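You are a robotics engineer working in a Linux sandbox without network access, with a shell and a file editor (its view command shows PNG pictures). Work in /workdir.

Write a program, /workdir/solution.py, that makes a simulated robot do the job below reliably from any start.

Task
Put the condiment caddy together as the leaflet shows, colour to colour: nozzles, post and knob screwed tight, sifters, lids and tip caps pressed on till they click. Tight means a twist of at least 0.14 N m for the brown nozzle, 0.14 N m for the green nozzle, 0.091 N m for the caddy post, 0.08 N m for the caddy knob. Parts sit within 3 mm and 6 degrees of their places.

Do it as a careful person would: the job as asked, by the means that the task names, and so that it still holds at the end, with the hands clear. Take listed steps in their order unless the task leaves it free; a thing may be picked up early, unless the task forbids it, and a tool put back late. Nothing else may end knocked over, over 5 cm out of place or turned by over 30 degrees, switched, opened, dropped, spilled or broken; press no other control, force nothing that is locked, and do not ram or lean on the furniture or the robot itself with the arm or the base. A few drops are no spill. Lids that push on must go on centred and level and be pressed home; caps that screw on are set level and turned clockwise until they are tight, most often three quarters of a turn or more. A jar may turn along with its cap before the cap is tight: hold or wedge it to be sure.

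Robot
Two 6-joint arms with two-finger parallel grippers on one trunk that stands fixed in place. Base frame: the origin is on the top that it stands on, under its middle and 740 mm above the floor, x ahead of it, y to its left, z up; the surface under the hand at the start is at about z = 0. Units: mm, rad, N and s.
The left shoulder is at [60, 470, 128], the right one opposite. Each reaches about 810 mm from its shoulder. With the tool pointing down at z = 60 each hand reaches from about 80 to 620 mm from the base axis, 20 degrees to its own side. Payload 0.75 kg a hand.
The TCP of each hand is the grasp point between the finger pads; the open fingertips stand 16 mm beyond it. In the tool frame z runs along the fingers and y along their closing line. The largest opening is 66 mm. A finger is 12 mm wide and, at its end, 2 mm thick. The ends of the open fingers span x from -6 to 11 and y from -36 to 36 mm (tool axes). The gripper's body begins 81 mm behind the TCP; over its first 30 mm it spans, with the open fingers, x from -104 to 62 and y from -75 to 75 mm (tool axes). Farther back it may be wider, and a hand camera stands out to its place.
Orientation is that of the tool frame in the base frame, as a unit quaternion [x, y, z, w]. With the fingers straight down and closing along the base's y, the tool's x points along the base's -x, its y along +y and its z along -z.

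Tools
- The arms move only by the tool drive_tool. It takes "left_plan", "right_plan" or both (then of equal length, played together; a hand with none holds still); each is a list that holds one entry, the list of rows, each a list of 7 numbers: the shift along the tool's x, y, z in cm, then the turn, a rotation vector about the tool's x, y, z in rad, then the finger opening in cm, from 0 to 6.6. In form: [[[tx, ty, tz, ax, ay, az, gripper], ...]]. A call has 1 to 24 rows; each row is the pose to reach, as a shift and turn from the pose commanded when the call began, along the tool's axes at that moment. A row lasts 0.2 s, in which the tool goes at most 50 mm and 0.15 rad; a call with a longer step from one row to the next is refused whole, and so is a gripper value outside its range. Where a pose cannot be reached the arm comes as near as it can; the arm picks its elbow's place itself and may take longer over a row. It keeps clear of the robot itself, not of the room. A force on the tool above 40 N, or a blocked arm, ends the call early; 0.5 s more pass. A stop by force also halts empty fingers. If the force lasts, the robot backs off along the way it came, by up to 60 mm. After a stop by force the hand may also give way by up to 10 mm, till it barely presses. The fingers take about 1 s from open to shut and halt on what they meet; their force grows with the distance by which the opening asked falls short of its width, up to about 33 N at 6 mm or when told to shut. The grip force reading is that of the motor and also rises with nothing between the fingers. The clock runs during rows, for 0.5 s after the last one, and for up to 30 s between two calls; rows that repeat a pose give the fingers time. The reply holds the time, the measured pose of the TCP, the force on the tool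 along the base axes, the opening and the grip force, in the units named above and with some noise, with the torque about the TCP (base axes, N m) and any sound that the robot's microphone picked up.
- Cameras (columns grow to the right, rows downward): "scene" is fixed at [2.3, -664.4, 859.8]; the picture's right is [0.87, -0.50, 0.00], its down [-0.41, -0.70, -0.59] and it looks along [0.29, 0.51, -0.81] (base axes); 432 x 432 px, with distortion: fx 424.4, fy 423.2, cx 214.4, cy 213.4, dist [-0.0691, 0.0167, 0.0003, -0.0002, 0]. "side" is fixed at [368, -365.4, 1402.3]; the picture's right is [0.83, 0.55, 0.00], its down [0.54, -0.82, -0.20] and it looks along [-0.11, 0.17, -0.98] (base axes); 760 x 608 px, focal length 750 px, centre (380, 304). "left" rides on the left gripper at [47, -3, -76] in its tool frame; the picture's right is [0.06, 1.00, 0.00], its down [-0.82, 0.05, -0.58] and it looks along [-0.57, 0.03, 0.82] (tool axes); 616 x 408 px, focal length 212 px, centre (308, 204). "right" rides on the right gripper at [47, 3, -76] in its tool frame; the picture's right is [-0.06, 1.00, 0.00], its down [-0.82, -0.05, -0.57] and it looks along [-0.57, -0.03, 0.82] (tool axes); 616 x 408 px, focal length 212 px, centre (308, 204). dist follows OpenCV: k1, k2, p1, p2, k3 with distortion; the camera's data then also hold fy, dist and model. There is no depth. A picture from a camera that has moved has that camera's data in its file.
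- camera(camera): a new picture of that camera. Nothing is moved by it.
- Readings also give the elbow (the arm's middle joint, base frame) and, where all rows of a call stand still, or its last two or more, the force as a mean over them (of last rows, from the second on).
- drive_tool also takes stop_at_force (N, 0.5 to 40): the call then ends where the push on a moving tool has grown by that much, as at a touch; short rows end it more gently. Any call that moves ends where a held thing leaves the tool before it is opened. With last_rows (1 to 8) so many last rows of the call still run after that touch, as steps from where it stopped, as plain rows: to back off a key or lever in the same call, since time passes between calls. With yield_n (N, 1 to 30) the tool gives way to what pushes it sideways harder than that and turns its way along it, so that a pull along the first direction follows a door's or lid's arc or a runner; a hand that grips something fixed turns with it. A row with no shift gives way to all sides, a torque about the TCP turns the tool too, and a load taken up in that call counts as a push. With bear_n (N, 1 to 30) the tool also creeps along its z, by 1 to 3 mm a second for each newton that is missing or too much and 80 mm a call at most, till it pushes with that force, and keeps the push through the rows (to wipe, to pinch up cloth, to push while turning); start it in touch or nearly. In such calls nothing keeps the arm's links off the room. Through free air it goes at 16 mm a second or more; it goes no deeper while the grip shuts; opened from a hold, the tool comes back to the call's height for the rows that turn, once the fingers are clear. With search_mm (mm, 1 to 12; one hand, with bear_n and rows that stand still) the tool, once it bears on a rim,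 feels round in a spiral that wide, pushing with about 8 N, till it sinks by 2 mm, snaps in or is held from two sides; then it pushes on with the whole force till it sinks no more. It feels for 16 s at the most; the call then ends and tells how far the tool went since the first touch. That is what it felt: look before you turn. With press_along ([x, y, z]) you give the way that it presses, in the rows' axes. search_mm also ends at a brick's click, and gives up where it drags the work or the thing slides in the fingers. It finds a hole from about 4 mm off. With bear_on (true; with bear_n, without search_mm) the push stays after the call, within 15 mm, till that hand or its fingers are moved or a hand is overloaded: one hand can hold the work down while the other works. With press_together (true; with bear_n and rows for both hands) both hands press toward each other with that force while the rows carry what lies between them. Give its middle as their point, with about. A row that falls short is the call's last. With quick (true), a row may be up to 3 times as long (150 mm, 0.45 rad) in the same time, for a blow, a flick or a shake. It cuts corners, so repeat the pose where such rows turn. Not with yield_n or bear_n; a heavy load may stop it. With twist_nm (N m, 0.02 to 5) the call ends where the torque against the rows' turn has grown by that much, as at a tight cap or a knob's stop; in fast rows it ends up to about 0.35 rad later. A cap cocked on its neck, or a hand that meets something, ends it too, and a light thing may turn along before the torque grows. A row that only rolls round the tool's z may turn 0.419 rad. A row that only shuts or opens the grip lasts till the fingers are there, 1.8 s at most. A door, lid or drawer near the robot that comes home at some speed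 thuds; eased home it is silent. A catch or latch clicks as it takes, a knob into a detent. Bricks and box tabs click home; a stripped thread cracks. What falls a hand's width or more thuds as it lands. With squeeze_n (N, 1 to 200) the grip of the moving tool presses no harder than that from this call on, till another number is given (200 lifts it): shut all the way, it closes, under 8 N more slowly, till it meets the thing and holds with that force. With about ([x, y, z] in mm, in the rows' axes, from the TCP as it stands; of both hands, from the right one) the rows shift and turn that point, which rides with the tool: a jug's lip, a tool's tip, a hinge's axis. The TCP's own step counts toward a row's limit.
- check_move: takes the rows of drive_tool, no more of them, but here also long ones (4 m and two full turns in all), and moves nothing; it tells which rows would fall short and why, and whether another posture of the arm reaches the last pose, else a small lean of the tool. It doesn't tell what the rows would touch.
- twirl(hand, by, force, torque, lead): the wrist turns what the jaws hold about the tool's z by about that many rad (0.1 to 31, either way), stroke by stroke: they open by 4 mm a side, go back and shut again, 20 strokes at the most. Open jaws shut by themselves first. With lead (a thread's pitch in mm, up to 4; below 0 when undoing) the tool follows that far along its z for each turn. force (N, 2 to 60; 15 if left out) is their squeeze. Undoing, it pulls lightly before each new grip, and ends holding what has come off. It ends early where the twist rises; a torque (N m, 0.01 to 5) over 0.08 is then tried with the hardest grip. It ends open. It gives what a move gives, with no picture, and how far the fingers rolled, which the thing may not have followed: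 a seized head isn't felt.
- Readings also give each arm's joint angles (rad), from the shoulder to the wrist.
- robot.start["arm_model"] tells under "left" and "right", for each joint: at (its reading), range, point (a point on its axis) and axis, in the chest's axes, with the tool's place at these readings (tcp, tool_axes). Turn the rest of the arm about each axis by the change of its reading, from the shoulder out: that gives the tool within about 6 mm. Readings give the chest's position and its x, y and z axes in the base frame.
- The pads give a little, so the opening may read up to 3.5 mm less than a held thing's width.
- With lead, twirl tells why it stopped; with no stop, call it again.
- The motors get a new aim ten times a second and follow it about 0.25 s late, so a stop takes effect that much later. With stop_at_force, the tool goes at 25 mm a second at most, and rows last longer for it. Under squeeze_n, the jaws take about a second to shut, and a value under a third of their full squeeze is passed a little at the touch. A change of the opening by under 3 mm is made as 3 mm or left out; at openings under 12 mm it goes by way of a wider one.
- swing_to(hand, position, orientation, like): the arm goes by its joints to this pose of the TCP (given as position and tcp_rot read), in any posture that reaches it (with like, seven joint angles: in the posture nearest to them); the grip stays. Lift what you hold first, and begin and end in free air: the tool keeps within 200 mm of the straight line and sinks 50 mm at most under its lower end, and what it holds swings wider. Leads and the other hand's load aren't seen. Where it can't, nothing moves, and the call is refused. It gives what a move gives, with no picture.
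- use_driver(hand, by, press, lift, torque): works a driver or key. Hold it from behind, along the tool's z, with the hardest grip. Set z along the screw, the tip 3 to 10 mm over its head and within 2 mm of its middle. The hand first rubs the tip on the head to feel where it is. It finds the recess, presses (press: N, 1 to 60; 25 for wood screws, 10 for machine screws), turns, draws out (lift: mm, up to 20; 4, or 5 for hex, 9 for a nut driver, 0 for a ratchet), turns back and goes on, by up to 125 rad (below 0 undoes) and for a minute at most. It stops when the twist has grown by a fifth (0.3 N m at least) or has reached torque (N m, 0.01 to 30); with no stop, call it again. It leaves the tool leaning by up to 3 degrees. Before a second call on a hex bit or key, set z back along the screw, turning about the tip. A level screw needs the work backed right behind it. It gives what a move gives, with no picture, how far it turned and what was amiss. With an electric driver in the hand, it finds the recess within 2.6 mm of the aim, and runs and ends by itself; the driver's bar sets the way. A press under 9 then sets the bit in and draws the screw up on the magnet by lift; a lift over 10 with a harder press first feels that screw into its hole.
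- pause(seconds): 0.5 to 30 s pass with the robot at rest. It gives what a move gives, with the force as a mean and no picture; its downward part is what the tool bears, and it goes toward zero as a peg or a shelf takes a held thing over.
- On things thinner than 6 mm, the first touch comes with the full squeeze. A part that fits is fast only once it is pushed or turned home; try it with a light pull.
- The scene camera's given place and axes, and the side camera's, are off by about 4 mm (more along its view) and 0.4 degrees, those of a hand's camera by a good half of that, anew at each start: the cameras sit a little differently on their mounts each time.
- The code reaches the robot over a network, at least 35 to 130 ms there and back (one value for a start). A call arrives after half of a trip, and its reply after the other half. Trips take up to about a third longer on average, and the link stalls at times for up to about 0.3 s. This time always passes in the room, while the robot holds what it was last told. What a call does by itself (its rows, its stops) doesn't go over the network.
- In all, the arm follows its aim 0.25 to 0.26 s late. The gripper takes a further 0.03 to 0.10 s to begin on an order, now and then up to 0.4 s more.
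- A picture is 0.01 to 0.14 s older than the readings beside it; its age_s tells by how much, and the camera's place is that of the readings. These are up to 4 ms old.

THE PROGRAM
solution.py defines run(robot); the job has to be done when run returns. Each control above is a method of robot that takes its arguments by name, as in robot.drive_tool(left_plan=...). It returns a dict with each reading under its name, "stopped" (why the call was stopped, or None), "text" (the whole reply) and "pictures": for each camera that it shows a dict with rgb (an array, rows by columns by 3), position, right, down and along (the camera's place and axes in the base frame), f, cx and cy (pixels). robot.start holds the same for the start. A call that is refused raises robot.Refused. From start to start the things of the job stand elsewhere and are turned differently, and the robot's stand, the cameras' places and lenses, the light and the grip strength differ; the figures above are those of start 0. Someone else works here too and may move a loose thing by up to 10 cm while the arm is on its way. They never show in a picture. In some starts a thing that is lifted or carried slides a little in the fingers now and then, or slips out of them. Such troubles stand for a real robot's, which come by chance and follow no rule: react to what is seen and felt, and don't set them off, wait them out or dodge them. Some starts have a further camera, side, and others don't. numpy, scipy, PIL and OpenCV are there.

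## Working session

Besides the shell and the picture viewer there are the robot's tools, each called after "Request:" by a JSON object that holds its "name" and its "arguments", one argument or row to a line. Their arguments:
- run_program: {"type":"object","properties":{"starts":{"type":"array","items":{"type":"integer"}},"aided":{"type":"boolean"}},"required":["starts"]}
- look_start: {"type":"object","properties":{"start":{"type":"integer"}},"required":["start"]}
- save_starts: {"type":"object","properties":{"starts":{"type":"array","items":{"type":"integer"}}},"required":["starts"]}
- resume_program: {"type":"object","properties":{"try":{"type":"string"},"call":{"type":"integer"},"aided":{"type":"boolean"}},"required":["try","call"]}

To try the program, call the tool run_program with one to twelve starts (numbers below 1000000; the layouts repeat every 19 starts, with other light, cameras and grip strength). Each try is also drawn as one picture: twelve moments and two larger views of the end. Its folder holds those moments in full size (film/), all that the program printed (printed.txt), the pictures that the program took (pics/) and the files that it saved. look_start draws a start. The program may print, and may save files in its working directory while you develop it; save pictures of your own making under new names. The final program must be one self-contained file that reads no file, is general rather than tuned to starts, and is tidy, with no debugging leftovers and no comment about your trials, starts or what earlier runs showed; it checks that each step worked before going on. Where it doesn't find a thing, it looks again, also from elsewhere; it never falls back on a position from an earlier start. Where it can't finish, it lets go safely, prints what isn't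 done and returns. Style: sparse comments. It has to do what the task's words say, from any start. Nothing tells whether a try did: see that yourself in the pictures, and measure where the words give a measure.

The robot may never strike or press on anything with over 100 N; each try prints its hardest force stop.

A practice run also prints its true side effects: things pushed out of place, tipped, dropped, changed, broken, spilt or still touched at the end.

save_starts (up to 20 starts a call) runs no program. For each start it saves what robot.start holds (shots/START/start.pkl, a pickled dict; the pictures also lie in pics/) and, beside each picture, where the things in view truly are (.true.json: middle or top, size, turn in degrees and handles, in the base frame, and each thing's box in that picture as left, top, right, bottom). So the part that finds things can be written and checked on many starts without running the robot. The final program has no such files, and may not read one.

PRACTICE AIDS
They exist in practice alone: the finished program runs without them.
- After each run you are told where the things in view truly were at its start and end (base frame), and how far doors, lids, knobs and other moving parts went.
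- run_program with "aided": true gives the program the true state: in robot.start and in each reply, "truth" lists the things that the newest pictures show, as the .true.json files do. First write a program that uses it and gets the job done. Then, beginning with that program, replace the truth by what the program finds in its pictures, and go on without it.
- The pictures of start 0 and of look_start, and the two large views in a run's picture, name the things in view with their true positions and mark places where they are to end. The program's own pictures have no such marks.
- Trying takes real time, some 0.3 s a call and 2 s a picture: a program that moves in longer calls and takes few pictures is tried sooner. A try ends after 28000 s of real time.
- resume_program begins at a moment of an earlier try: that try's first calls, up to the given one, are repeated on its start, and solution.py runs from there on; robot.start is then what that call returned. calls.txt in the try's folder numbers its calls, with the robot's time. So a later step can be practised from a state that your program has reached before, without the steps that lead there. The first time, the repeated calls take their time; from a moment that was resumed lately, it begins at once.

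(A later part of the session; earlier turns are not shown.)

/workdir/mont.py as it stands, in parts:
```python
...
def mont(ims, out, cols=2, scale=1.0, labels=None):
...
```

View /workdir/runs/023_start0/film.png

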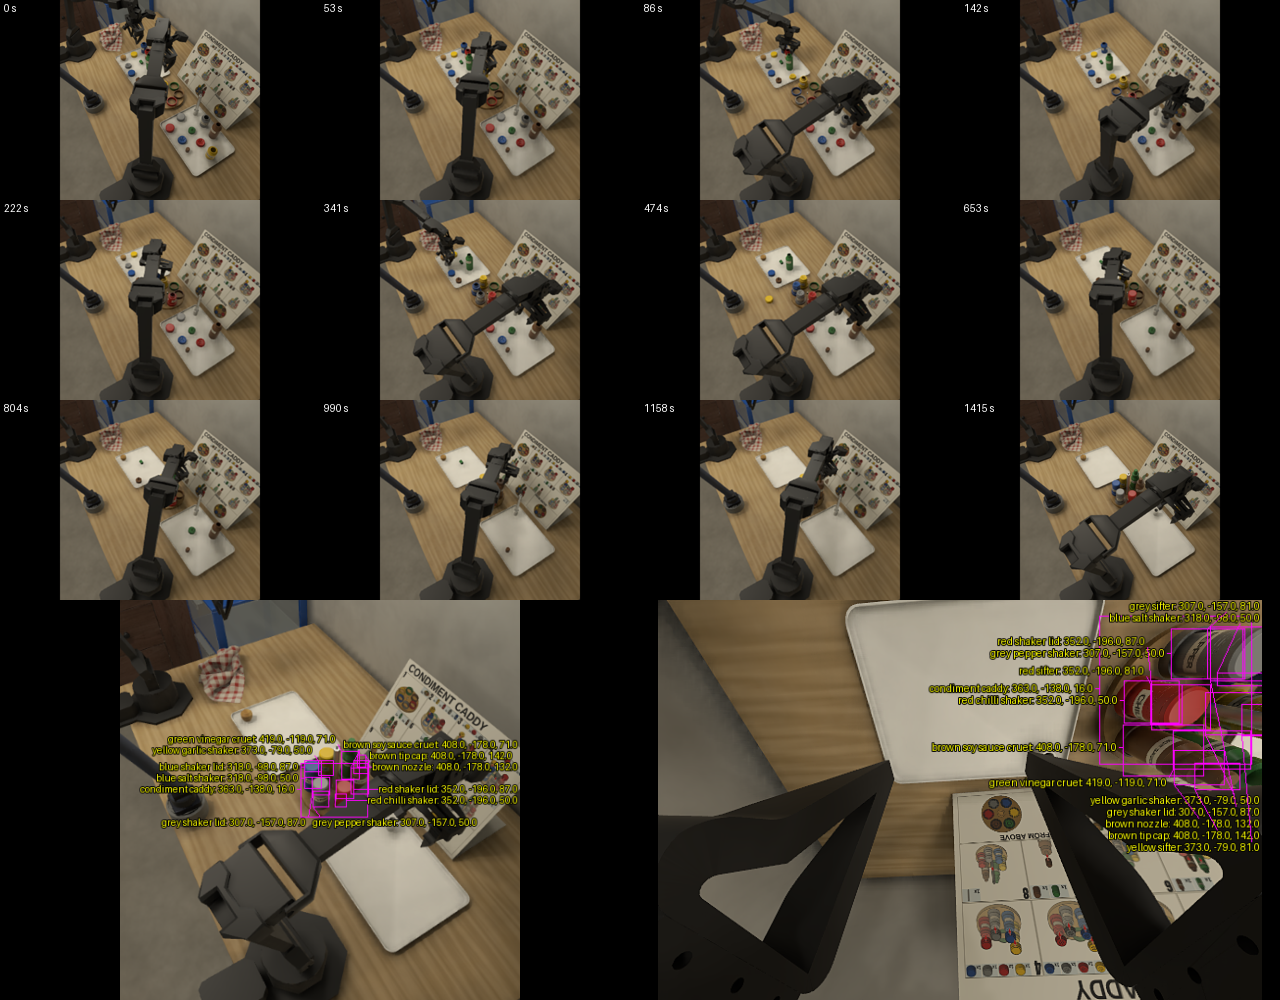

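```bash
cd /workdir; grep -c leant runs/023*/log.txt; cd runs/023_start0; awk '$1>=593 && $1<=675' log.txt | cut -c1-220 | head -150
```

```text
runs/023_start0/log.txt:0
runs/023_start15/log.txt:0
runs/023_start5/log.txt:0
runs/023_start7/log.txt:0
 593  654.7   LOOK {'caddy': 0.7, 'grey shaker': 0.75, 'yellow lid': 0.76, 'brown nozzle': 0.86, 'grey lid': 0.67, 'red lid': 0.74, 'yellow shaker': 0.47, 'red shaker': 0.43, 'socket': 0.59, 'blue shaker': 0.42, 'blue li
 593  654.7 blue lid seated; calls 529-593 t 655 off [-0.   0.   0.3]
 593  654.7 === install green cruet
 593  654.7 > plan_grip green cruet [right] [0]
 593  654.7 > plan_grip green cruet [left,right] [0,0.20,0.40,-0.20,-0.40]
 593  654.7 = plan_grip Grip(left,green cruet,yaw 0.00,lean 0.00,open 55)
 593  654.7 > take Grip(left,green cruet,yaw 0.00,lean 0.00,open 55)
 593  654.7   > grasp Grip(left,green cruet,yaw 0.00,lean 0.00,open 55)
 593  654.7     > park right
 594  658.2       r 11 [ 318.9 -439.7  250.2] tilt [0.2 1. ] q6 0.09 F [-0.1  0.1 -1.6] T -0.06 w 51.3 
 595  661.1     l 11 [375.6  87.1 174.5] tilt [0.8 0.4] q6 -0.91 F [-2.2  3.8 -0.1] T -0.06 w 55.3 
 596  661.1     LOOK {'caddy': 0.59, 'yellow lid': 0.61, 'yellow shaker': 0.4, 'green tip cap': 0.75, 'green cruet': 0.54}
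 597  662.5     l 3 [375.1  86.9 134. ] tilt [ 0.1 -0.1] q6 -0.90 F [-0.6 -0.1  1.2] T 0.05 w 55.3 
 598  663.3     l 1 [375.9  88.6 134. ] tilt [-0.3  0.1] q6 -0.90 F [-3.   4.1 -0.5] T 0.06 w 55.3 
 599  663.3     LOOK {'caddy': 0.59, 'yellow lid': 0.36, 'yellow shaker': 0.45, 'green tip cap': 0.74, 'green cruet': 0.43}
 600  665.7     l 8 [377.3  88.7  75.6] tilt [ 0.3 -0. ] q6 -0.90 F [ 0.7 -0.8 -0.2] T 0.02 w 55.3 
 601  666.5     l 1 [375.   89.7  73.2] tilt [-0.5  0.4] q6 -0.90 F [-2.1  1.5  0.4] T -0.01 w 55.3 
 602  667.3     l 1 [376.7  89.4  73.3] tilt [-0.1  0.3] q6 -0.90 F [ 3.1 -3.8 -0.1] T 0.01 w 55.3 
 603  668.1     l 1 [377.   88.8  74.1] tilt [0.  0.1] q6 -0.90 F [ 0.9 -2.3 -0.2] T 0.0 w 55.3 
 604  668.9     l 1 [377.   88.8  74.3] tilt [ 0. -0.] q6 -0.90 F [ 1.9 -2.1 -1.1] T 0.03 w 55.3 
 605  670.2     l 2 [375.8  88.2  74.4] tilt [-0.3 -0. ] q6 -0.90 F [ 1.5 -1.7 -0.2] T 0.05 w 40.5 
 606  671.6   l 4 [376.3  87.5  95.1] tilt [-0.4 -0. ] q6 -0.90 F [ 0.9 -1.  -2. ] T 0.03 w 40.5 
 606  671.6   > inspect left True
 607  671.6     LOOK {'caddy': 0.58, 'green tip cap': 0.77}
 607  671.6     in hand green cruet 0.34 [ 1.2  0.  69.6] -> [ 1.2  0.  69.6] axis [ 0.4 -0. ] -> [ 0.4 -0. ]
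 607  671.6 > set_down left
 608  677.2   l 23 [151.5 -29.8  94.5] tilt [-0.1  0.2] q6 -1.42 F [-0.4 -0.9  0.3] T -0.04 w 40.5 
 608  677.2   > inspect left
 609  677.2     LOOK {'caddy': 0.61, 'yellow lid': 0.77, 'blue lid': 0.53}
 610  678.7   l 3 [152.3 -29.9  75.1] tilt [-0.1 -0.1] q6 -1.41 F [-0.9  0.1  5.8] T 0.05 w 40.5 
 611  679.5   l 1 [152.6 -31.   74.9] tilt [-0.2 -0.1] q6 -1.41 F [-1.6  5.2  2.4] T 0.06 w 40.5 
 612  680.2   l 1 [152.7 -31.1  75. ] tilt [-0.4 -0.1] q6 -1.41 F [ 0.3 -4.8  2.1] T 0.03 w 40.5 
 613  681.0   l 1 [152.6 -31.   75.1] tilt [-0.4 -0.2] q6 -1.41 F [ 1.9 -5.1  2.9] T 0.01 w 40.5 
 614  681.8   l 1 [152.6 -30.9  75.1] tilt [-0.4 -0.2] q6 -1.41 F [ 1.4 -5.9  1.1] T 0.05 w 40.5 
 614  681.8   > lower left  [ 1.5 -0.5 -2.5 -4.5 -6.5 -8.5]
 615  682.9     l 3 [152.3 -30.8  74.9] tilt [-0.4 -0.5] q6 -1.41 F [-0.2  1.6  8.6] T 0.06 w 40.5 
 615  682.9   = lower 5.24
 615  682.9   TROUBLE the green cruet met something above the table
 615  682.9 > recover
 616  683.9   l 2 [152.4 -30.7  75. ] tilt [-0.2 -0.5] q6 -1.41 F [ 1.1 -0.5  2.1] T -0.04 w 40.5 
 617  685.3   l 4 [152.3 -29.8  95.7] tilt [-0.5  0.1] q6 -1.41 F [-0.3 -1.7 -2. ] T 0.01 w 40.5 
 617  685.3   > set_down left
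 618  686.2     l 1 [152.3 -29.   95.5] tilt [-0.2 -0.2] q6 -1.41 F [ 0.9 -2.5 -1.8] T 0.01 w 40.5 
 618  686.2     > inspect left
 619  686.2       LOOK {'caddy': 0.62, 'yellow lid': 0.79, 'blue lid': 0.53}
 620  687.6     l 3 [151.7 -29.6  74.7] tilt [-0.2 -0.1] q6 -1.41 F [-0.2 -2.2 10.6] T 0.03 w 40.5 
 621  688.4     l 1 [152.  -30.   74.8] tilt [-0.4 -0.1] q6 -1.41 F [-0.2  5.3  3. ] T 0.05 w 40.5 
 622  689.2     l 1 [152.  -30.1  74.8] tilt [-0.4 -0.1] q6 -1.41 F [-0.9  5.1  2.1] T 0.04 w 40.5 
 623  689.9     l 1 [152.3 -30.1  75.1] tilt [-0.4 -0.1] q6 -1.41 F [-1.6  4.8  3. ] T 0.03 w 40.5 
 624  690.7     l 1 [152.4 -30.1  75.1] tilt [-0.5 -0.1] q6 -1.41 F [-2.5  4.   4. ] T 0.06 w 40.5 
 624  690.7     > lower left  [ 1.5 -0.5 -2.5 -4.5 -6.5 -8.5]
 625  691.9       l 3 [152.3 -30.3  75.1] tilt [-0.4 -0.4] q6 -1.41 F [0.  3.5 8.1] T -0.04 w 40.5 
 625  691.9     = lower 5.48
 625  691.9     TROUBLE the green cruet met something above the table
 626  693.2   l 2 [152.  -29.6  68.7] tilt [-0.5  0.3] q6 -1.41 F [-0.1  1.4  3.6] T -0.04 w 50.3 
 627  694.6   l 4 [152.4 -29.6 101. ] tilt [-0.7  0.3] q6 -1.41 F [ 0.2 -0.6 -1.9] T 0.02 w 50.3 
 627  694.6 === install green cruet
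 627  694.6 > search green cruet
 627  694.6   > park left
 628  698.2     l 15 [317.8 439.3 247.2] tilt [-0.2 -1.6] q6 -0.11 F [-1.6 -0.5 -2.2] T 0.05 w 50.3 
 629  701.4   r 13 [173.9 -30.  238.7] tilt [ 1.2 -0.2] q6 1.31 F [-0.4 -4.9 -1.9] T 0.04 w 51.3 
 630  701.4   LOOK {'caddy': 0.57, 'yellow lid': 0.81, 'brown nozzle': 0.81, 'blue lid': 0.78, 'blue shaker': 0.59, 'knob': 0.86, 'brown tip cap': 0.86}
 630  701.4   > park left
 631  704.4   r 11 [159.1  -7.5 239.6] tilt [-0.2  0. ] q6 0.15 F [-0.6 -4.4 -1.8] T -0.04 w 51.3 
 632  704.4   LOOK {'caddy': 0.63, 'yellow lid': 0.73, 'grey lid': 0.76, 'brown nozzle': 0.54, 'blue lid': 0.74, 'blue shaker': 0.64, 'green tip cap': 0.89, 'knob': 0.84}
 632  704.4   > park left
 633  709.4   r 21 [159.5 -52.9 240. ] tilt [ 0.3 -0.2] q6 2.52 F [0.5 4.1 2.2] T 0.05 w 51.3 
 634  709.4   LOOK {'caddy': 0.51, 'brown nozzle': 0.65, 'green nozzle': 0.82, 'post': 0.76, 'brown tip cap': 0.82, 'brown cruet': 0.75}
 634  709.4   > detect green cruet [,,] .. True 0.45
 634  709.4   = detect True
 634  709.4 > plan_grip green cruet [left,right] [0.79,-0.79]
 634  709.4 = plan_grip Grip(left,green cruet,yaw 0.00,lean -0.79,open 55)
 634  709.4 > take Grip(left,green cruet,yaw 0.00,lean -0.79,open 55)
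 634  709.4   > grasp Grip(left,green cruet,yaw 0.00,lean -0.79,open 55)
 634  709.4     > park right
 635  714.4       r 13 [ 319.6 -438.7  249.3] tilt [-0.6  1.9] q6 0.09 F [-1.3  0.6 -1.2] T -0.03 w 51.3 
 636  717.5     l 13 [159.1  42.8  95.9] tilt [1.5 0.4] q6 -2.82 F [ 0.7  2.4 -0.4] T -0.08 w 55.4 
 637  717.5     LOOK {'brown nozzle': 0.7, 'knob': 0.7, 'green cruet': 0.58}
 639  724.1     l 26 [168.6  86.7  65. ] tilt [ -5.2 -40.5] q6 -1.23 F [0.1 0.2 1.7] T -0.05 w 55.4 
 640  724.9     l 1 [167.6  88.9  62.2] tilt [ -5.5 -40. ] q6 -1.25 F [ 0.1 -0.8  0.2] T 0.02 w 55.4 
 641  725.6     l 1 [165.5  89.2  66.1] tilt [ -6.3 -40.3] q6 -1.25 F [-0.3 -2.2 -1.1] T 0.05 w 55.4 
 642  726.4     l 1 [166.8  88.2  63.7] tilt [ -5.9 -40.2] q6 -1.24 F [-1.5  1.6  0.4] T -0.01 w 55.4 
 643  726.4     LOOK {'caddy': 0.37, 'brown nozzle': 0.21, 'green cruet': 0.6}
 644  728.8     l 8 [160.2  43.9  19.9] tilt [ -5.8 -40.2] q6 -0.96 F [-0.9  3.4  2. ] T -0.03 w 55.4 
 645  729.6     l 1 [159.5  44.1  18.8] tilt [ -5.8 -39.8] q6 -0.98 F [-1.1  1.7  1.3] T -0.02 w 55.4 
 646  730.4     l 1 [159.3  43.1  22.2] tilt [ -5.8 -40.1] q6 -0.99 F [ 1.1 -2.  -1.3] T 0.01 w 55.4 
 647  731.1     l 1 [158.4  43.3  18.9] tilt [ -6.1 -40.2] q6 -0.96 F [-0.9  0.1  2.2] T 0.06 w 55.4 
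 648  731.9     l 1 [159.7  43.2  20.5] tilt [ -5.8 -40.3] q6 -0.96 F [ 0.3 -2.3 -1. ] T 0.0 w 55.4 
 649  733.6     l 2 [160.4  44.1  21.1] tilt [ -5.7 -40.1] q6 -0.98 F [ 0.5 -2.1 -0.4] T -0.1 w 40.3 
 650  735.1   l 5 [161.5  44.3  43.4] tilt [ -5.4 -40. ] q6 -1.19 F [ 0.7 -0.5 -2.4] T 0.01 w 40.3 
 650  735.1   > inspect left True
 651  735.1     LOOK {'brown nozzle': 0.21}
 651  735.1     in hand green cruet 0.57 [51.1  0.  51.3] -> [50.6  0.3 49.9] axis [-40.6  -0. ] -> [-40.9  -0.2]
 651  735.1 > set_down left
 653  742.0   l 27 [147.6 -28.   90.9] tilt [-11.2 -38.9] q6 1.39 F [-1.1  2.2  0.4] T 0.02 w 40.3 
 653  742.0   > inspect left
 654  742.0     LOOK {'caddy': 0.58, 'grey shaker': 0.33, 'blue shaker': 0.4}
 655  743.6   l 3 [149.9 -30.6  75.4] tilt [-10.8 -39.2] q6 1.48 F [0.  0.4 1.7] T -0.05 w 40.3 
 655  743.6   > lower left  [ 1.5 -0.5 -2.5 -4.5 -6.5 -8.5]
 656  744.6     l 2 [149.7 -30.1  73. ] tilt [-10.8 -39.5] q6 1.52 F [ 0.  -0.5  0.5] T -0.01 w 40.3 
 657  745.5     l 2 [149.8 -30.1  72.6] tilt [-10.9 -39.6] q6 1.52 F [-0.4  0.1  2.4] T -0.01 w 40.3 
 658  746.7     l 3 [150.8 -31.4  72.6] tilt [-10.6 -39.9] q6 1.53 F [ 0.3 -0.4  5.6] T 0.06 w 40.3 
 658  746.7   = lower 1.63
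 659  747.7   l 2 [150.5 -31.6  73.3] tilt [-10.7 -40. ] q6 1.54 F [-0.1  0.  -0.3] T -0.01 w 40.3 
 660  748.8   l 2 [150.5 -31.6  73.3] tilt [-10.7 -39.9] q6 1.53 F [ 0.3 -0.2 -0.7] T -0.01 w 50.3 
 660  748.8   > withdraw left green cruet
 661  751.2     l 9 [161.9  10.2 148. ] tilt [-10.3 -40.2] q6 1.28 F [ 0.4  0.2 -1.9] T 0.03 w 50.3 
 662  751.2     LOOK {'caddy': 0.55, 'grey lid': 0.52, 'red lid': 0.79, 'blue lid': 0.74, 'blue shaker': 0.29, 'green nozzle': 0.8, 'green cruet': 0.59}
 662  751.2 > plan_grip green cruet [right] [0]
 662  751.2 = plan_grip Grip(right,green cruet,yaw 0.00,lean 0.00,open 55)
 662  751.2 > take Grip(right,green cruet,yaw 0.00,lean 0.00,open 55)
 662  751.2   > grasp Grip(right,green cruet,yaw 0.00,lean 0.00,open 55)
 662  751.2     > park left
 664  758.6       l 29 [319.3 438.  248.4] tilt [-0.9 -1.8] q6 -0.11 F [-1.7 -0.2 -0.5] T -0.06 w 50.3 
 665  761.8     r 13 [151.  -32.5 168.6] tilt [1.6 0.1] q6 1.36 F [-0.8 -3.8 -0.8] T 0.02 w 55.3 
 666  761.8     LOOK {'caddy': 0.53, 'yellow lid': 0.86, 'brown nozzle': 0.91, 'blue lid': 0.76, 'blue shaker': 0.62, 'green cruet': 0.49}
 667  763.2     r 3 [151.4 -31.6 129.7] tilt [-0.  -0.1] q6 1.35 F [-0.7  1.3  1.1] T -0.03 w 55.3 
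 668  763.2     LOOK {'caddy': 0.56, 'yellow lid': 0.82, 'brown nozzle': 0.88, 'blue lid': 0.67, 'blue shaker': 0.62, 'green cruet': 0.41}
 668  763.2     TROUBLE the green cruet is not where it was
 668  763.2   TROUBLE the green cruet is not where it was
 668  763.2 > recover
 669  764.4   r 2 [152.4 -32.5 129.4] tilt [ 0.3 -0.4] q6 1.36 F [ 0.5 -1.4 -0.4] T 0.02 w 55.3 
 670  765.6   r 2 [152.3 -32.9 129.6] tilt [ 0.2 -0.5] q6 1.35 F [-0.3 -1.8 -1.2] T 0.0 w 65.3 
 671  767.0   r 4 [151.7 -32.  164.4] tilt [ 0.1 -0.6] q6 1.35 F [ 0.9 -0.1 -2.2] T 0.05 w 65.3 
 671  767.0 === install green cruet
 671  767.0 > search green cruet
 671  767.0   > park left
 672  768.3   r 4 [173.5 -31.4 241.3] tilt [ 0.3 -0. ] q6 1.30 F [-1.7 -4.6 -3.1] T -0.01 w 65.3 
 673  768.3   LOOK {'caddy': 0.55, 'yellow lid': 0.79, 'brown nozzle': 0.67, 'blue lid': 0.82, 'blue shaker': 0.64, 'knob': 0.86, 'brown tip cap': 0.87}
 673  768.3   > park left
 674  771.4   r 11 [159.3  -8.9 240.5] tilt [0.2 0.3] q6 0.15 F [-0.3 -5.6 -2.7] T -0.05 w 65.3 
 675  771.4   LOOK {'caddy': 0.64, 'yellow lid': 0.73, 'grey lid': 0.78, 'brown nozzle': 0.5, 'blue lid': 0.75, 'blue shaker': 0.65, 'green tip cap': 0.89, 'knob': 0.84}
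 675  771.4   > park left
```

```bash
cd /workdir/runs; for d in 023_start*; do echo $d; ls -l --time-style=full-iso $d/ov | awk 'NR==2{print $7,$9} END{print $7,$9, NR}'; ls -l --time-style=full-iso $d/film.png $d/log.txt| awk '{print $7,$9}'; done; ls -l --time-style=full-iso 023_start0/ov | awk '{print $7,$9}' | sed -n 20,50p; du -sh 023_start0/*
```

```text
023_start0
18:57:28.014224885 0005.jpg
19:40:30.502672982 1187.jpg 202
00:00:00.000000000 023_start0/film.png
19:40:44.686319791 023_start0/log.txt
023_start15
18:57:28.471464113 0005.jpg
20:20:10.478669604 2256.jpg 260
00:00:00.000000000 023_start15/film.png
20:20:24.522406772 023_start15/log.txt
023_start5
18:57:28.626980054 0005.jpg
20:16:27.842398122 1824.jpg 319
00:00:00.000000000 023_start5/film.png
20:16:37.067149245 023_start5/log.txt
023_start7
18:57:32.038439950 0005.jpg
19:36:16.067161437 1058.jpg 199
00:00:00.000000000 023_start7/film.png
19:36:35.374310679 023_start7/log.txt
19:00:11.926230876 0083.jpg
19:00:19.239696854 0086.jpg
19:00:21.317348761 0088.jpg
19:00:28.664709953 0092.jpg
19:00:33.863544653 0094.jpg
19:00:39.786231894 0097.jpg
19:01:05.936014871 0112.jpg
19:01:10.970233034 0114.jpg
19:01:12.800521322 0116.jpg
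19:01:25.014233547 0124.jpg
19:01:37.228700856 0127.jpg
19:01:41.094250755 0129.jpg
19:02:04.091072515 0144.jpg
19:02:10.346235204 0147.jpg
19:02:13.231427930 0150.jpg
19:02:23.624709460 0157.jpg
19:02:32.538236015 0159.jpg
19:02:53.107723003 0171.jpg
19:03:01.400860309 0174.jpg
19:03:04.018237165 0177.jpg
19:03:11.534237440 0181.jpg
19:03:17.064747645 0183.jpg
19:03:20.906237783 0185.jpg
19:03:48.676831641 0201.jpg
19:03:53.716049911 0203.jpg
19:03:57.790239131 0207.jpg
19:04:09.486726451 0215.jpg
19:04:18.886493180 0217.jpg
19:04:22.248333720 0219.jpg
19:05:15.546241973 0243.jpg
19:05:20.902242168 0245.jpg
28K	023_start0/calls.txt
65M	023_start0/ck
2.4M	023_start0/film
1.2M	023_start0/film.png
65M	023_start0/log.pkl
160K	023_start0/log.txt
22M	023_start0/ov
62M	023_start0/pics
4.0K	023_start0/printed.txt
4.0K	023_start0/solution.py
```

```bash
cd /workdir; cat mont.py; cat dv.py; ls runs/023_start0/pics | head -5; cd runs/023_start0; python ../../mont.py /workdir/v/m.png 2 ov/0599.jpg ov/0607.jpg ov/0609.jpg ov/0668.jpg 2>&1 | tail -3
```

```text
import sys, cv2, numpy as np
def mont(ims, out, cols=2, scale=1.0, labels=None):
    ims=[cv2.imread(m) if isinstance(m,str) else m for m in ims]
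    ims=[cv2.resize(np.ascontiguousarray(m),None,fx=scale,fy=scale,interpolation=cv2.INTER_CUBIC if scale>1 else cv2.INTER_AREA) for m in ims]
    h=max(m.shape[0] for m in ims); w=max(m.shape[1] for m in ims)
    rows=(len(ims)+cols-1)//cols
    o=np.zeros((rows*h,cols*w,3),np.uint8)
    for i,m in enumerate(ims):
        r,c=divmod(i,cols); o[r*h:r*h+m.shape[0],c*w:c*w+m.shape[1]]=m
        if labels: cv2.putText(o,str(labels[i]),(c*w+4,r*h+16),0,0.55,(0,255,255),1,cv2.LINE_AA)
    cv2.imwrite(out,o)
if __name__=='__main__':
    out,cols,scale=sys.argv[1],int(sys.argv[2]),float(sys.argv[3])
    mont(sys.argv[4:],out,cols,scale,[a.split('/')[-1] for a in sys.argv[4:]])
# offline helpers
import numpy as np, cv2, types, time, sys
import core
from core import *
from dev0 import read_log, dec
from mont import mont
np.set_printoptions(suppress=True,precision=2,linewidth=200)
def overlay(world,pic,sc=2,things=None):
    im=cv2.resize((np.clip(pic.plain*200,0,255)).astype(np.uint8)[...,::-1],None,fx=sc,fy=sc,interpolation=cv2.INTER_CUBIC)
    c=cv2.findContours(cv2.resize(1-pic.free,None,fx=sc,fy=sc,interpolation=cv2.INTER_NEAREST),cv2.RETR_LIST,cv2.CHAIN_APPROX_SIMPLE)[0]
    cv2.drawContours(im,c,-1,(0,160,255),1)
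    for t in things or world.things:
        if t.hand not in (None,pic.arm): continue
        p,R=world.pose_in(pic,t)
        e=Edges(pic,t,p,R,[o for o in world.things if o is not t and o.pieces],np.zeros((6,6)))
        if e.count<10: continue
        m=e.match(np.zeros(6),.9).max(1)
        for u,k in zip(e.uv,m): cv2.circle(im,tuple(((u+.5)*sc*16-8).astype(int)),14,(255,0,255) if k>.4 else (255,255,0),-1,cv2.LINE_AA,4)
    return im
def truth(rep):
    out={}
    for t in rep.get('truth') or []:
        w=t['name'].split(); n='caddy' if 'caddy' in w and len(w)==2 and w[1]=='caddy' else w[0]+' '+('tip cap' if w[-1]=='cap' else w[-1])
        out[n]=t
    return out
def offline(run):
    L=read_log(run); st=dict(L[0][2]); st['pictures']={k:dec(v) for k,v in st['pictures'].items()}
    robot=types.SimpleNamespace(start=st); arms={s:Arm(robot,s) for s in('left','right')}
    return L,arms,World(list(arms.values()))
000_left.json
000_left.png
000_right.json
000_right.png
000_scene.json
    out,cols,scale=sys.argv[1],int(sys.argv[2]),float(sys.argv[3])
                                                ~~~~~^^^^^^^^^^^^^
ValueError: could not convert string to float: 'ov/0599.jpg'
```

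```bash
cd /workdir; cat > crop.py <<'E'
import sys, cv2
from mont import mont
# crop.py run cols scale x0 y0 x1 y1 n...
run,cols,sc=sys.argv[1],int(sys.argv[2]),float(sys.argv[3]); x0,y0,x1,y1=map(int,sys.argv[4:8])
ims=[cv2.imread(f'runs/{run}/ov/{int(n):04d}.jpg')[y0:y1,x0:x1] for n in sys.argv[8:]]
mont(ims,'v/m.png',cols,sc,sys.argv[8:])
E
python crop.py 023_start0 3 1 380 200 860 680 596 599 607 609 666 668
```

```text
(no output)
```

View /workdir/v/m.png

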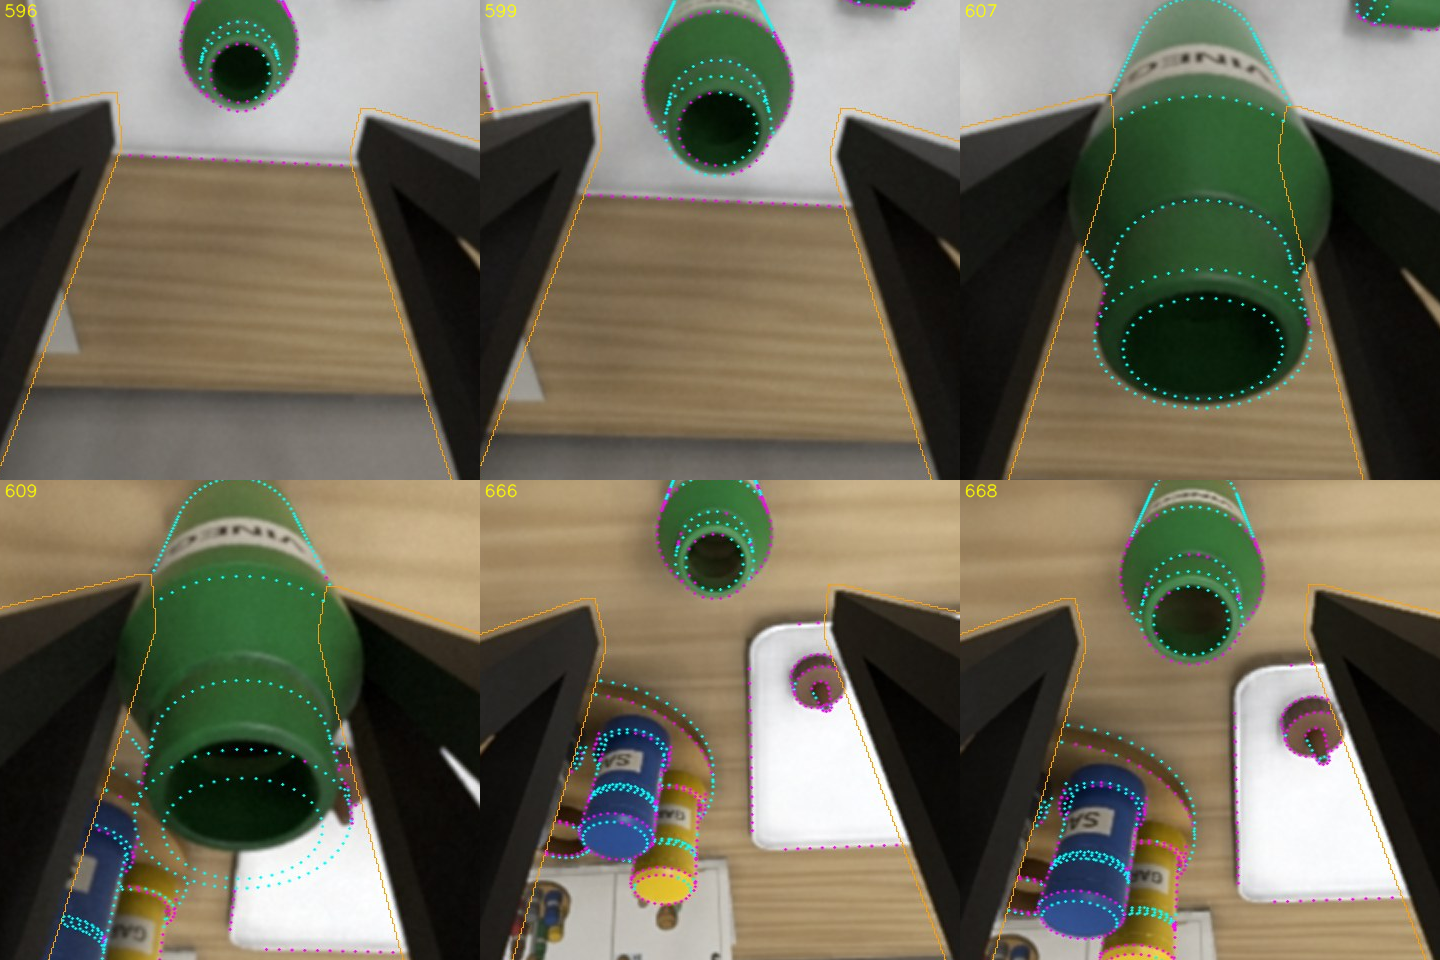

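```bash
cd /workdir; cat > lg.sh <<'E'
#!/bin/bash
# lg.sh run from to [pattern to keep]
awk -v a=$2 -v b=$3 '$1>=a && $1<=b' runs/$1/log.txt | grep -E "${4:-.}" | grep -v "> park" | sed -E 's/^ *([0-9]+) +[0-9.]+ +/\1 /; s/ +/ /g' | cut -c1-${5:-170}
E
chmod +x lg.sh; ./lg.sh 023_start0 1030 1075 'LOOK|TROUBLE|>|='; echo; ./lg.sh 023_start7 574 640 'LOOK|TROUBLE|>|=|hand'
```

```text
1030 LOOK {'caddy': 0.47, 'yellow lid': 0.79, 'yellow shaker': 0.31, 'red lid': 0.54, 'green cruet': 0.56, 'socket': 0.54, 'post': 0.65, 'green nozzle': 0.59, 'green tip 
1030 === install post
1030 > plan_grip post [right] [0]
1030 = plan_grip Grip(right,post,yaw 0.00,lean 0.00,open 28)
1030 > take Grip(right,post,yaw 0.00,lean 0.00,open 28)
1030 > grasp Grip(right,post,yaw 0.00,lean 0.00,open 28)
1032 LOOK {'caddy': 0.45, 'yellow lid': 0.79, 'red lid': 0.44, 'green cruet': 0.48, 'brown cruet': 0.5, 'brown nozzle': 0.48, 'socket': 0.58, 'green nozzle': 0.51, 'green
1036 LOOK {'caddy': 0.44, 'red lid': 0.81, 'green cruet': 0.55, 'brown cruet': 0.32, 'brown nozzle': 0.35, 'socket': 0.66, 'brown tip cap': 0.61, 'post': 0.72}
1040 > inspect right True
1041 LOOK {'caddy': 0.39, 'red lid': 0.77, 'red shaker': 0.61, 'brown cruet': 0.32, 'brown nozzle': 0.36, 'socket': 0.68}
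1041 in hand post 0.61 [ -0.3 0. 119.6] -> [ 0.2 0.2 119.6] axis [ 0.2 -0. ] -> [ 0. -0.1]
1041 > insert right post
1043 > inspect right
1044 LOOK {'caddy': 0.51, 'blue lid': 0.82, 'yellow lid': 0.82, 'yellow shaker': 0.56, 'blue shaker': 0.32, 'red lid': 0.66, 'red shaker': 0.28, 'green cruet': 0.41, 'bro
1047 > inspect right
1048 LOOK {'caddy': 0.42, 'blue lid': 0.75, 'yellow lid': 0.72, 'yellow shaker': 0.46, 'red lid': 0.42, 'red shaker': 0.25, 'green cruet': 0.21, 'brown nozzle': 0.62, 'br
1053 > lower right ..
1059 = lower 4.45
1060 > screw right post
1062 > regrip right post
1066 LOOK {'caddy': 0.48, 'blue lid': 0.78, 'grey lid': 0.66, 'yellow lid': 0.75, 'yellow shaker': 0.46, 'red lid': 0.45, 'red shaker': 0.4, 'brown nozzle': 0.69, 'green 
1074 > regrip right post

574 LOOK {'caddy': 0.54, 'yellow lid': 0.62, 'red shaker': 0.15, 'red lid': 0.36, 'green tip cap': 0.64, 'yellow shaker': 0.54, 'green nozzle': 0.79, 'socket': 0.34, 'pos
574 === install brown cruet
574 > plan_grip brown cruet [left] [0]
574 > plan_grip brown cruet [left,right] [0,0.20,0.40,-0.20,-0.40]
574 = plan_grip Grip(right,brown cruet,yaw 0.00,lean 0.00,open 55)
574 > take Grip(right,brown cruet,yaw 0.00,lean 0.00,open 55)
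574 > grasp Grip(right,brown cruet,yaw 0.00,lean 0.00,open 55)
577 LOOK {'caddy': 0.4, 'green nozzle': 0.51, 'socket': 0.5, 'post': 0.69, 'brown cruet': 0.48}
580 LOOK {'green nozzle': 0.54, 'socket': 0.51, 'post': 0.71, 'brown cruet': 0.43}
587 > inspect right True
588 LOOK {'socket': 0.52, 'post': 0.63}
588 in hand brown cruet 0.29 [ 4.5 -0. 73. ] -> [ 4.5 -0. 73. ] axis [-0.2 0. ] -> [-0.2 0. ]
588 > set_down right
589 > inspect right
590 LOOK {'red shaker': 0.4, 'red lid': 0.78, 'grey lid': 0.63, 'brown nozzle': 0.34, 'socket': 0.58, 'post': 0.73}
595 > lower right [ 1.5 -0.5 -2.5 -4.5 -6.5 -8.5]
598 = lower 0.05
600 > withdraw right brown cruet
602 LOOK {'caddy': 0.5, 'grey shaker': 0.3, 'red lid': 0.83, 'grey lid': 0.78, 'red shaker': 0.39, 'brown nozzle': 0.72, 'socket': 0.53, 'green cruet': 0.72, 'post': 0.66
602 > plan_grip brown cruet [left] [0]
602 = plan_grip Grip(left,brown cruet,yaw 0.00,lean 0.00,open 55)
602 > take Grip(left,brown cruet,yaw 0.00,lean 0.00,open 55)
602 > grasp Grip(left,brown cruet,yaw 0.00,lean 0.00,open 55)
605 LOOK {'caddy': 0.49, 'grey shaker': 0.52, 'grey lid': 0.73, 'red lid': 0.79, 'red shaker': 0.4, 'brown nozzle': 0.74, 'green cruet': 0.67, 'socket': 0.41, 'post': 0.6
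605 TROUBLE the brown cruet is not where it was
605 TROUBLE the brown cruet is not where it was
605 > recover
608 === install brown cruet
608 > search brown cruet
611 LOOK {'caddy': 0.5, 'grey shaker': 0.5, 'grey lid': 0.71, 'red lid': 0.76, 'red shaker': 0.55, 'brown nozzle': 0.73, 'green cruet': 0.56, 'socket': 0.37, 'post': 0.64
613 LOOK {'caddy': 0.54, 'grey shaker': 0.55, 'grey lid': 0.73, 'red lid': 0.7, 'yellow lid': 0.79, 'red shaker': 0.55, 'brown nozzle': 0.77, 'green tip cap': 0.75, 'blue
615 LOOK {'caddy': 0.62, 'grey shaker': 0.62, 'grey lid': 0.69, 'red lid': 0.76, 'red shaker': 0.54, 'green cruet': 0.54, 'green nozzle': 0.81, 'brown tip cap': 0.83}
615 > detect brown cruet [,,] .. True 0.45
615 = detect True
615 > plan_grip brown cruet [left] [0]
615 = plan_grip Grip(left,brown cruet,yaw 0.00,lean 0.00,open 55)
615 > take Grip(left,brown cruet,yaw 0.00,lean 0.00,open 55)
615 > grasp Grip(left,brown cruet,yaw 0.00,lean 0.00,open 55)
618 LOOK {'caddy': 0.47, 'grey shaker': 0.49, 'grey lid': 0.74, 'red lid': 0.79, 'red shaker': 0.37, 'brown nozzle': 0.74, 'green cruet': 0.65, 'socket': 0.49, 'post': 0.
618 TROUBLE the brown cruet is not where it was
618 TROUBLE the brown cruet is not where it was
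618 > recover
621 === install brown cruet
621 > search brown cruet
624 LOOK {'caddy': 0.5, 'grey shaker': 0.5, 'grey lid': 0.74, 'red lid': 0.77, 'red shaker': 0.54, 'brown nozzle': 0.75, 'green cruet': 0.61, 'socket': 0.42, 'post': 0.62
626 LOOK {'caddy': 0.56, 'grey shaker': 0.55, 'grey lid': 0.72, 'red lid': 0.73, 'red shaker': 0.56, 'yellow lid': 0.77, 'brown nozzle': 0.77, 'green tip cap': 0.81, 'blu
628 LOOK {'caddy': 0.63, 'grey shaker': 0.61, 'grey lid': 0.69, 'red lid': 0.77, 'red shaker': 0.55, 'green cruet': 0.53, 'green nozzle': 0.8, 'brown tip cap': 0.83}
628 > detect brown cruet [,,] .. True 0.45
628 = detect True
628 > plan_grip brown cruet [left] [0]
628 = plan_grip Grip(left,brown cruet,yaw 0.00,lean 0.00,open 55)
628 > take Grip(left,brown cruet,yaw 0.00,lean 0.00,open 55)
628 > grasp Grip(left,brown cruet,yaw 0.00,lean 0.00,open 55)
631 LOOK {'caddy': 0.47, 'grey shaker': 0.54, 'grey lid': 0.77, 'red lid': 0.8, 'red shaker': 0.43, 'brown nozzle': 0.72, 'green cruet': 0.68, 'socket': 0.5, 'post': 0.65
631 TROUBLE the brown cruet is not where it was
631 TROUBLE the brown cruet is not where it was
631 > recover
634 === install brown cruet
634 > search brown cruet
637 LOOK {'caddy': 0.5, 'grey shaker': 0.52, 'grey lid': 0.76, 'red lid': 0.75, 'red shaker': 0.61, 'brown nozzle': 0.76, 'green cruet': 0.6, 'socket': 0.44, 'post': 0.65
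639 LOOK {'caddy': 0.56, 'grey shaker': 0.55, 'grey lid': 0.73, 'red lid': 0.73, 'red shaker': 0.5, 'yellow lid': 0.78, 'brown nozzle': 0.76, 'blue shaker': 0.43, 'green 
```

```bash
cd /workdir; ./lg.sh 023_start0 1059 1135 '' 200 | grep -v LOOK | head -110; python crop.py 023_start7 3 0.38 0 0 1232 816 602 605 611 613 615 618
```

```text
1059 r 2 [ 357.9 -138.2 140. ] tilt [-0. 0.1] q6 -2.58 F [-0.7 -0.3 9.7] T -0.05 w 13.8 
1059 = lower 4.45
1060 r 3 [ 357.8 -138.2 140. ] tilt [-0. 0.2] q6 -2.58 F [0.2 0.2 6.3] T -0.01 w 13.8 
1060 > screw right post
1061 r 16 [ 357.7 -138.6 139.4] tilt [-0.1 0.1] q6 2.73 F [-0.6 0.1 1.2] T 0.06 w 13.8 {'twist_nm': 0.12}
1062 r 1 [ 357.7 -138.6 139.4] tilt [-0.1 0.1] q6 2.74 F [-0.6 -0.5 2.7] T 0.05 w 13.8 
1062 > regrip right post
1063 r 2 [ 357.7 -138.7 139.5] tilt [-0.1 0.1] q6 2.74 F [ 0. 0. -2.3] T -0.04 w 13.8 
1064 r 2 [ 357. -138.3 139.4] tilt [-0.2 0.1] q6 2.74 F [-1. -0.6 -0.8] T 0.0 w 23.8 
1065 r 14 [ 357.7 -138.2 139.5] tilt [-0.1 0.1] q6 -2.68 F [ 0.8 0.5 -0.7] T -0.01 w 23.8 
1067 r 1 [ 357.7 -138.1 139.5] tilt [0. 0.1] q6 -2.69 F [-1.2 -1.5 -1.4] T -0.06 w 23.8 
1068 r 1 [ 357.6 -137.8 139.6] tilt [0.1 0. ] q6 -2.68 F [-2.5 -3.1 -0.5] T 0.1 w 23.8 
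1069 r 1 [ 358.6 -138. 139.3] tilt [ 0.1 -0.1] q6 -2.68 F [-1.9 -3. -0.4] T 0.04 w 23.8 
1070 r 2 [ 358.7 -138.1 139.4] tilt [-0. 0.] q6 -2.68 F [-2.4 -2.8 -0.3] T 0.04 w 13.4 
1071 r 3 [ 358.7 -138. 139.3] tilt [-0. 0.] q6 -2.68 F [0.3 0.7 3.2] T 0.08 w 13.8 
1072 r 3 [ 358.6 -138. 139.3] tilt [-0. 0.] q6 -2.68 F [-0.4 -0.4 5.8] T -0.02 w 13.8 
1073 r 16 [ 358. -137.3 138.3] tilt [-0.2 0.1] q6 2.74 F [1.5 1. 5.2] T 0.04 w 13.6 {'twist_nm': 0.12}
1074 r 1 [ 358.1 -137.4 138.3] tilt [-0.2 0.1] q6 2.75 F [1. 1.2 6.3] T 0.03 w 13.6 
1074 > regrip right post
1075 r 2 [ 358.1 -137.5 138.4] tilt [-0.2 0.1] q6 2.75 F [ 0.5 -0.6 1. ] T -0.04 w 13.6 
1076 r 2 [ 357.5 -137.3 138.6] tilt [-0.4 0.1] q6 2.75 F [-1.3 -1.2 -1.2] T 0.0 w 23.6 
1077 r 14 [ 357.9 -137.6 138.9] tilt [-0.3 0.1] q6 -2.69 F [-1.8 -2.3 -0.8] T -0.03 w 23.6 
1079 r 1 [ 359.2 -138.3 138.1] tilt [-0. -0.1] q6 -2.68 F [ 0.5 1. -0.2] T 0.02 w 23.6 
1080 r 1 [ 358.9 -138.2 138.3] tilt [ 0.1 -0.1] q6 -2.68 F [4.2 4.7 1.2] T -0.02 w 23.6 
1081 r 1 [ 357.2 -138.8 138.3] tilt [-0.1 -0.1] q6 -2.68 F [ 1.9 1.2 -1.3] T -0.02 w 23.6 
1082 r 1 [ 358.1 -138.1 139.1] tilt [-0. 0.] q6 -2.69 F [-2.8 -2.1 -1.1] T -0.04 w 23.6 
1083 r 1 [ 358.2 -137.9 139.1] tilt [-0. 0.] q6 -2.69 F [-2.9 -3.1 -0.6] T 0.01 w 23.6 
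1084 r 2 [ 358.9 -137.9 139. ] tilt [-0. 0.] q6 -2.69 F [-3.6 -4.6 -0.4] T -0.03 w 13.6 
1085 r 3 [ 358.9 -138. 139. ] tilt [-0. 0.] q6 -2.69 F [-1. -0.6 2.8] T 0.01 w 13.6 
1086 r 3 [ 358.9 -138. 138.9] tilt [-0. 0.] q6 -2.69 F [-0.5 -0.4 6.1] T -0.03 w 13.6 
1087 r 16 [ 358.3 -137.5 137.8] tilt [-0.2 0. ] q6 2.74 F [0.8 1.6 7.9] T 0.07 w 13.4 {'twist_nm': 0.12}
1088 r 1 [ 358.3 -137.5 137.7] tilt [-0.2 0. ] q6 2.75 F [1. 2. 8.] T 0.01 w 13.8 
1088 > regrip right post
1089 r 2 [ 358.2 -137.6 137.9] tilt [-0.2 0. ] q6 2.75 F [-1.9 -0.6 -2.6] T -0.04 w 13.6 
1090 r 2 [ 358.6 -137.8 137.9] tilt [-0.1 -0.1] q6 2.75 F [-0.6 -0.7 -0.9] T -0.02 w 23.6 
1091 r 14 [ 359. -136.7 138.2] tilt [0. 0.3] q6 -2.69 F [0.5 0.5 0.2] T -0.03 w 23.6 
1093 r 1 [ 359.1 -138.6 138. ] tilt [ 0. -0.2] q6 -2.69 F [1. 1.6 0.9] T 0.04 w 23.6 
1094 r 1 [ 357.8 -137.6 137.1] tilt [-0.3 -0. ] q6 -2.68 F [2.8 4.3 0.7] T 0.02 w 23.6 
1095 r 1 [ 358. -137.5 137.3] tilt [-0.1 0.1] q6 -2.68 F [3.2 3.3 0.8] T 0.03 w 23.6 
1096 r 1 [ 358.2 -138.1 138.9] tilt [-0.2 -0. ] q6 -2.69 F [ 0.1 0.3 -2.1] T 0.01 w 23.6 
1097 r 1 [ 358.4 -137.8 137.1] tilt [0.2 0.2] q6 -2.68 F [ 2.6 2.4 -0.2] T 0.05 w 23.6 
1098 r 2 [ 357.6 -138.3 137.2] tilt [ 0.1 -0.1] q6 -2.68 F [ 2.3 2.4 -0.4] T -0.01 w 13.8 
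1099 r 3 [ 357.7 -138.3 137.1] tilt [ 0.1 -0.1] q6 -2.68 F [1. 1.2 3.8] T 0.05 w 13.8 
1100 r 3 [ 357.8 -138.2 137. ] tilt [ 0.1 -0.1] q6 -2.68 F [1.1 1.2 8.3] T 0.03 w 13.8 
1101 r 3 [ 357.8 -138.3 137.1] tilt [0.1 0. ] q6 -2.68 F [0.6 0.8 5.9] T 0.06 w 13.8 
1102 r 16 [ 357.7 -138.5 136.5] tilt [ 0.1 -0.1] q6 2.74 F [0.6 2.1 0.2] T 0.02 w 13.8 {'twist_nm': 0.12}
1103 r 1 [ 357.8 -138.5 136.4] tilt [ 0.1 -0.1] q6 2.74 F [1. 1. 1.2] T 0.09 w 13.8 
1103 > regrip right post
1104 r 2 [ 357.8 -138.6 136.5] tilt [ 0.1 -0.2] q6 2.74 F [-0.6 -0.9 0.3] T 0.01 w 13.8 
1105 r 2 [ 357.9 -139. 136.5] tilt [ 0. -0.3] q6 2.74 F [-1. -0.9 -1.5] T 0.06 w 23.8 
1106 r 14 [ 358.1 -138.1 136.6] tilt [0.1 0. ] q6 -2.69 F [ 1. 1. -0.3] T -0.06 w 23.8 
1108 r 1 [ 358.9 -138.9 136.7] tilt [0.1 0. ] q6 -2.70 F [-2.4 -1.8 -1.2] T -0.04 w 23.8 
1109 r 1 [ 359.1 -138.7 137. ] tilt [-0.1 -0.2] q6 -2.69 F [-2.8 -3.7 -0.8] T 0.07 w 23.8 
1110 r 1 [ 358.9 -138.3 136.2] tilt [ 0.1 -0.1] q6 -2.68 F [3.1 3.5 0.9] T 0.06 w 23.8 
1111 r 1 [ 357.7 -137.8 136.3] tilt [ 0.1 -0.1] q6 -2.68 F [ 3.5 3.1 -0.6] T 0.04 w 23.8 
1112 r 1 [ 358.2 -137.8 136.3] tilt [-0.1 0.1] q6 -2.69 F [-3.1 -2.4 -0.4] T -0.03 w 23.8 
1113 r 2 [ 358.9 -138.3 136.5] tilt [-0.1 0.2] q6 -2.69 F [-3. -2.8 -0.1] T -0.02 w 13.6 
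1114 r 3 [ 358.8 -138.2 136.4] tilt [-0.2 0.1] q6 -2.69 F [0.4 0.3 3.9] T -0.06 w 13.6 
1115 r 3 [ 358.8 -138.3 136.3] tilt [-0. 0.4] q6 -2.69 F [1.9 2. 8.9] T 0.01 w 13.6 
1116 r 3 [ 358.8 -138.4 136.3] tilt [-0. 0.4] q6 -2.69 F [0.2 0.4 4. ] T 0.02 w 13.6 
1117 r 3 [ 358.8 -138.4 136.3] tilt [-0. 0.4] q6 -2.69 F [1.5 1.2 6.3] T -0.01 w 13.6 
1118 r 7 [ 357.7 -139.1 136. ] tilt [-0.3 0. ] q6 -0.35 F [-0.5 -1.1 5.3] T 0.07 w 13.6 {'twist_nm': 0.12}
1119 r 1 [ 357.6 -139.1 136. ] tilt [-0.2 -0.1] q6 -0.35 F [-1.4 -0.6 3.5] T 0.07 w 13.6 
1120 r 3 [ 357.6 -139.1 136. ] tilt [-0.3 0. ] q6 -0.35 F [-0.7 -0.6 4.2] T 0.02 w 13.6 
1121 r 3 [ 357.6 -139.1 136. ] tilt [-0.3 0. ] q6 -0.35 F [1.2 1.6 6.9] T 0.09 w 13.6 
1122 r 23 [ 357. -138.5 135.9] tilt [-0.2 -0.1] q6 0.79 F [0.7 0.8 2.6] T -0.13 w 13.6 {'twist_nm': 0.09} stopped in row 12 (right hand): the torque grew by the amount asked; the commanded pose is now
1123 r 3 [ 357. -138.5 135.8] tilt [-0.2 0.1] q6 0.79 F [0.7 0.8 5.6] T -0.14 w 13.6 
1123 > tighten right 0.09 0.08 10
1124 r 2 [ 356.9 -138.5 135.8] tilt [-0.3 0.1] q6 0.84 F [-0.1 -0.3 2.3] T 0.22 w 13.6 
1125 r 1 [ 356.9 -138.5 135.8] tilt [-0.3 0.1] q6 0.85 F [ 0. -0. 2.3] T 0.19 w 13.6 
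1126 r 2 [ 357. -138.3 135.8] tilt [-0.2 -0.1] q6 0.92 F [1.4 1.1 6.5] T 0.29 w 13.6 
1127 r 1 [ 356.9 -138.5 135.7] tilt [-0.2 0.1] q6 0.92 F [0.9 0.6 5.3] T 0.24 w 13.6 
1127 = tighten True
1128 r 2 [ 357. -138.5 135.8] tilt [-0.2 0.1] q6 0.92 F [0.1 0.5 2.9] T -0.07 w 13.6 
1129 r 2 [ 357.8 -138.1 135.7] tilt [-0.1 0.3] q6 0.91 F [1.2 1.5 0.7] T -0.04 w 23.6 
1129 > withdraw right post
1130 r 9 [ 358.1 -138. 230.3] tilt [-0.1 0. ] q6 0.91 F [-2.1 -3.8 -3. ] T -0.01 w 23.6 
1132 r 1 [ 357.7 -138.6 252.9] tilt [-0.2 -0.1] q6 0.81 F [-2.9 -3. -3.1] T -0.04 w 23.6 
1133 > recover
1134 r 2 [ 357.9 -139. 253.2] tilt [-0.1 -0.2] q6 0.81 F [1. 1.6 1.6] T -0.02 w 23.6 
1135 r 2 [ 357.4 -138.6 253.2] tilt [-0.3 -0.1] q6 0.81 F [ 0.5 0.7 -0.2] T 0.03 w 33.7 
```

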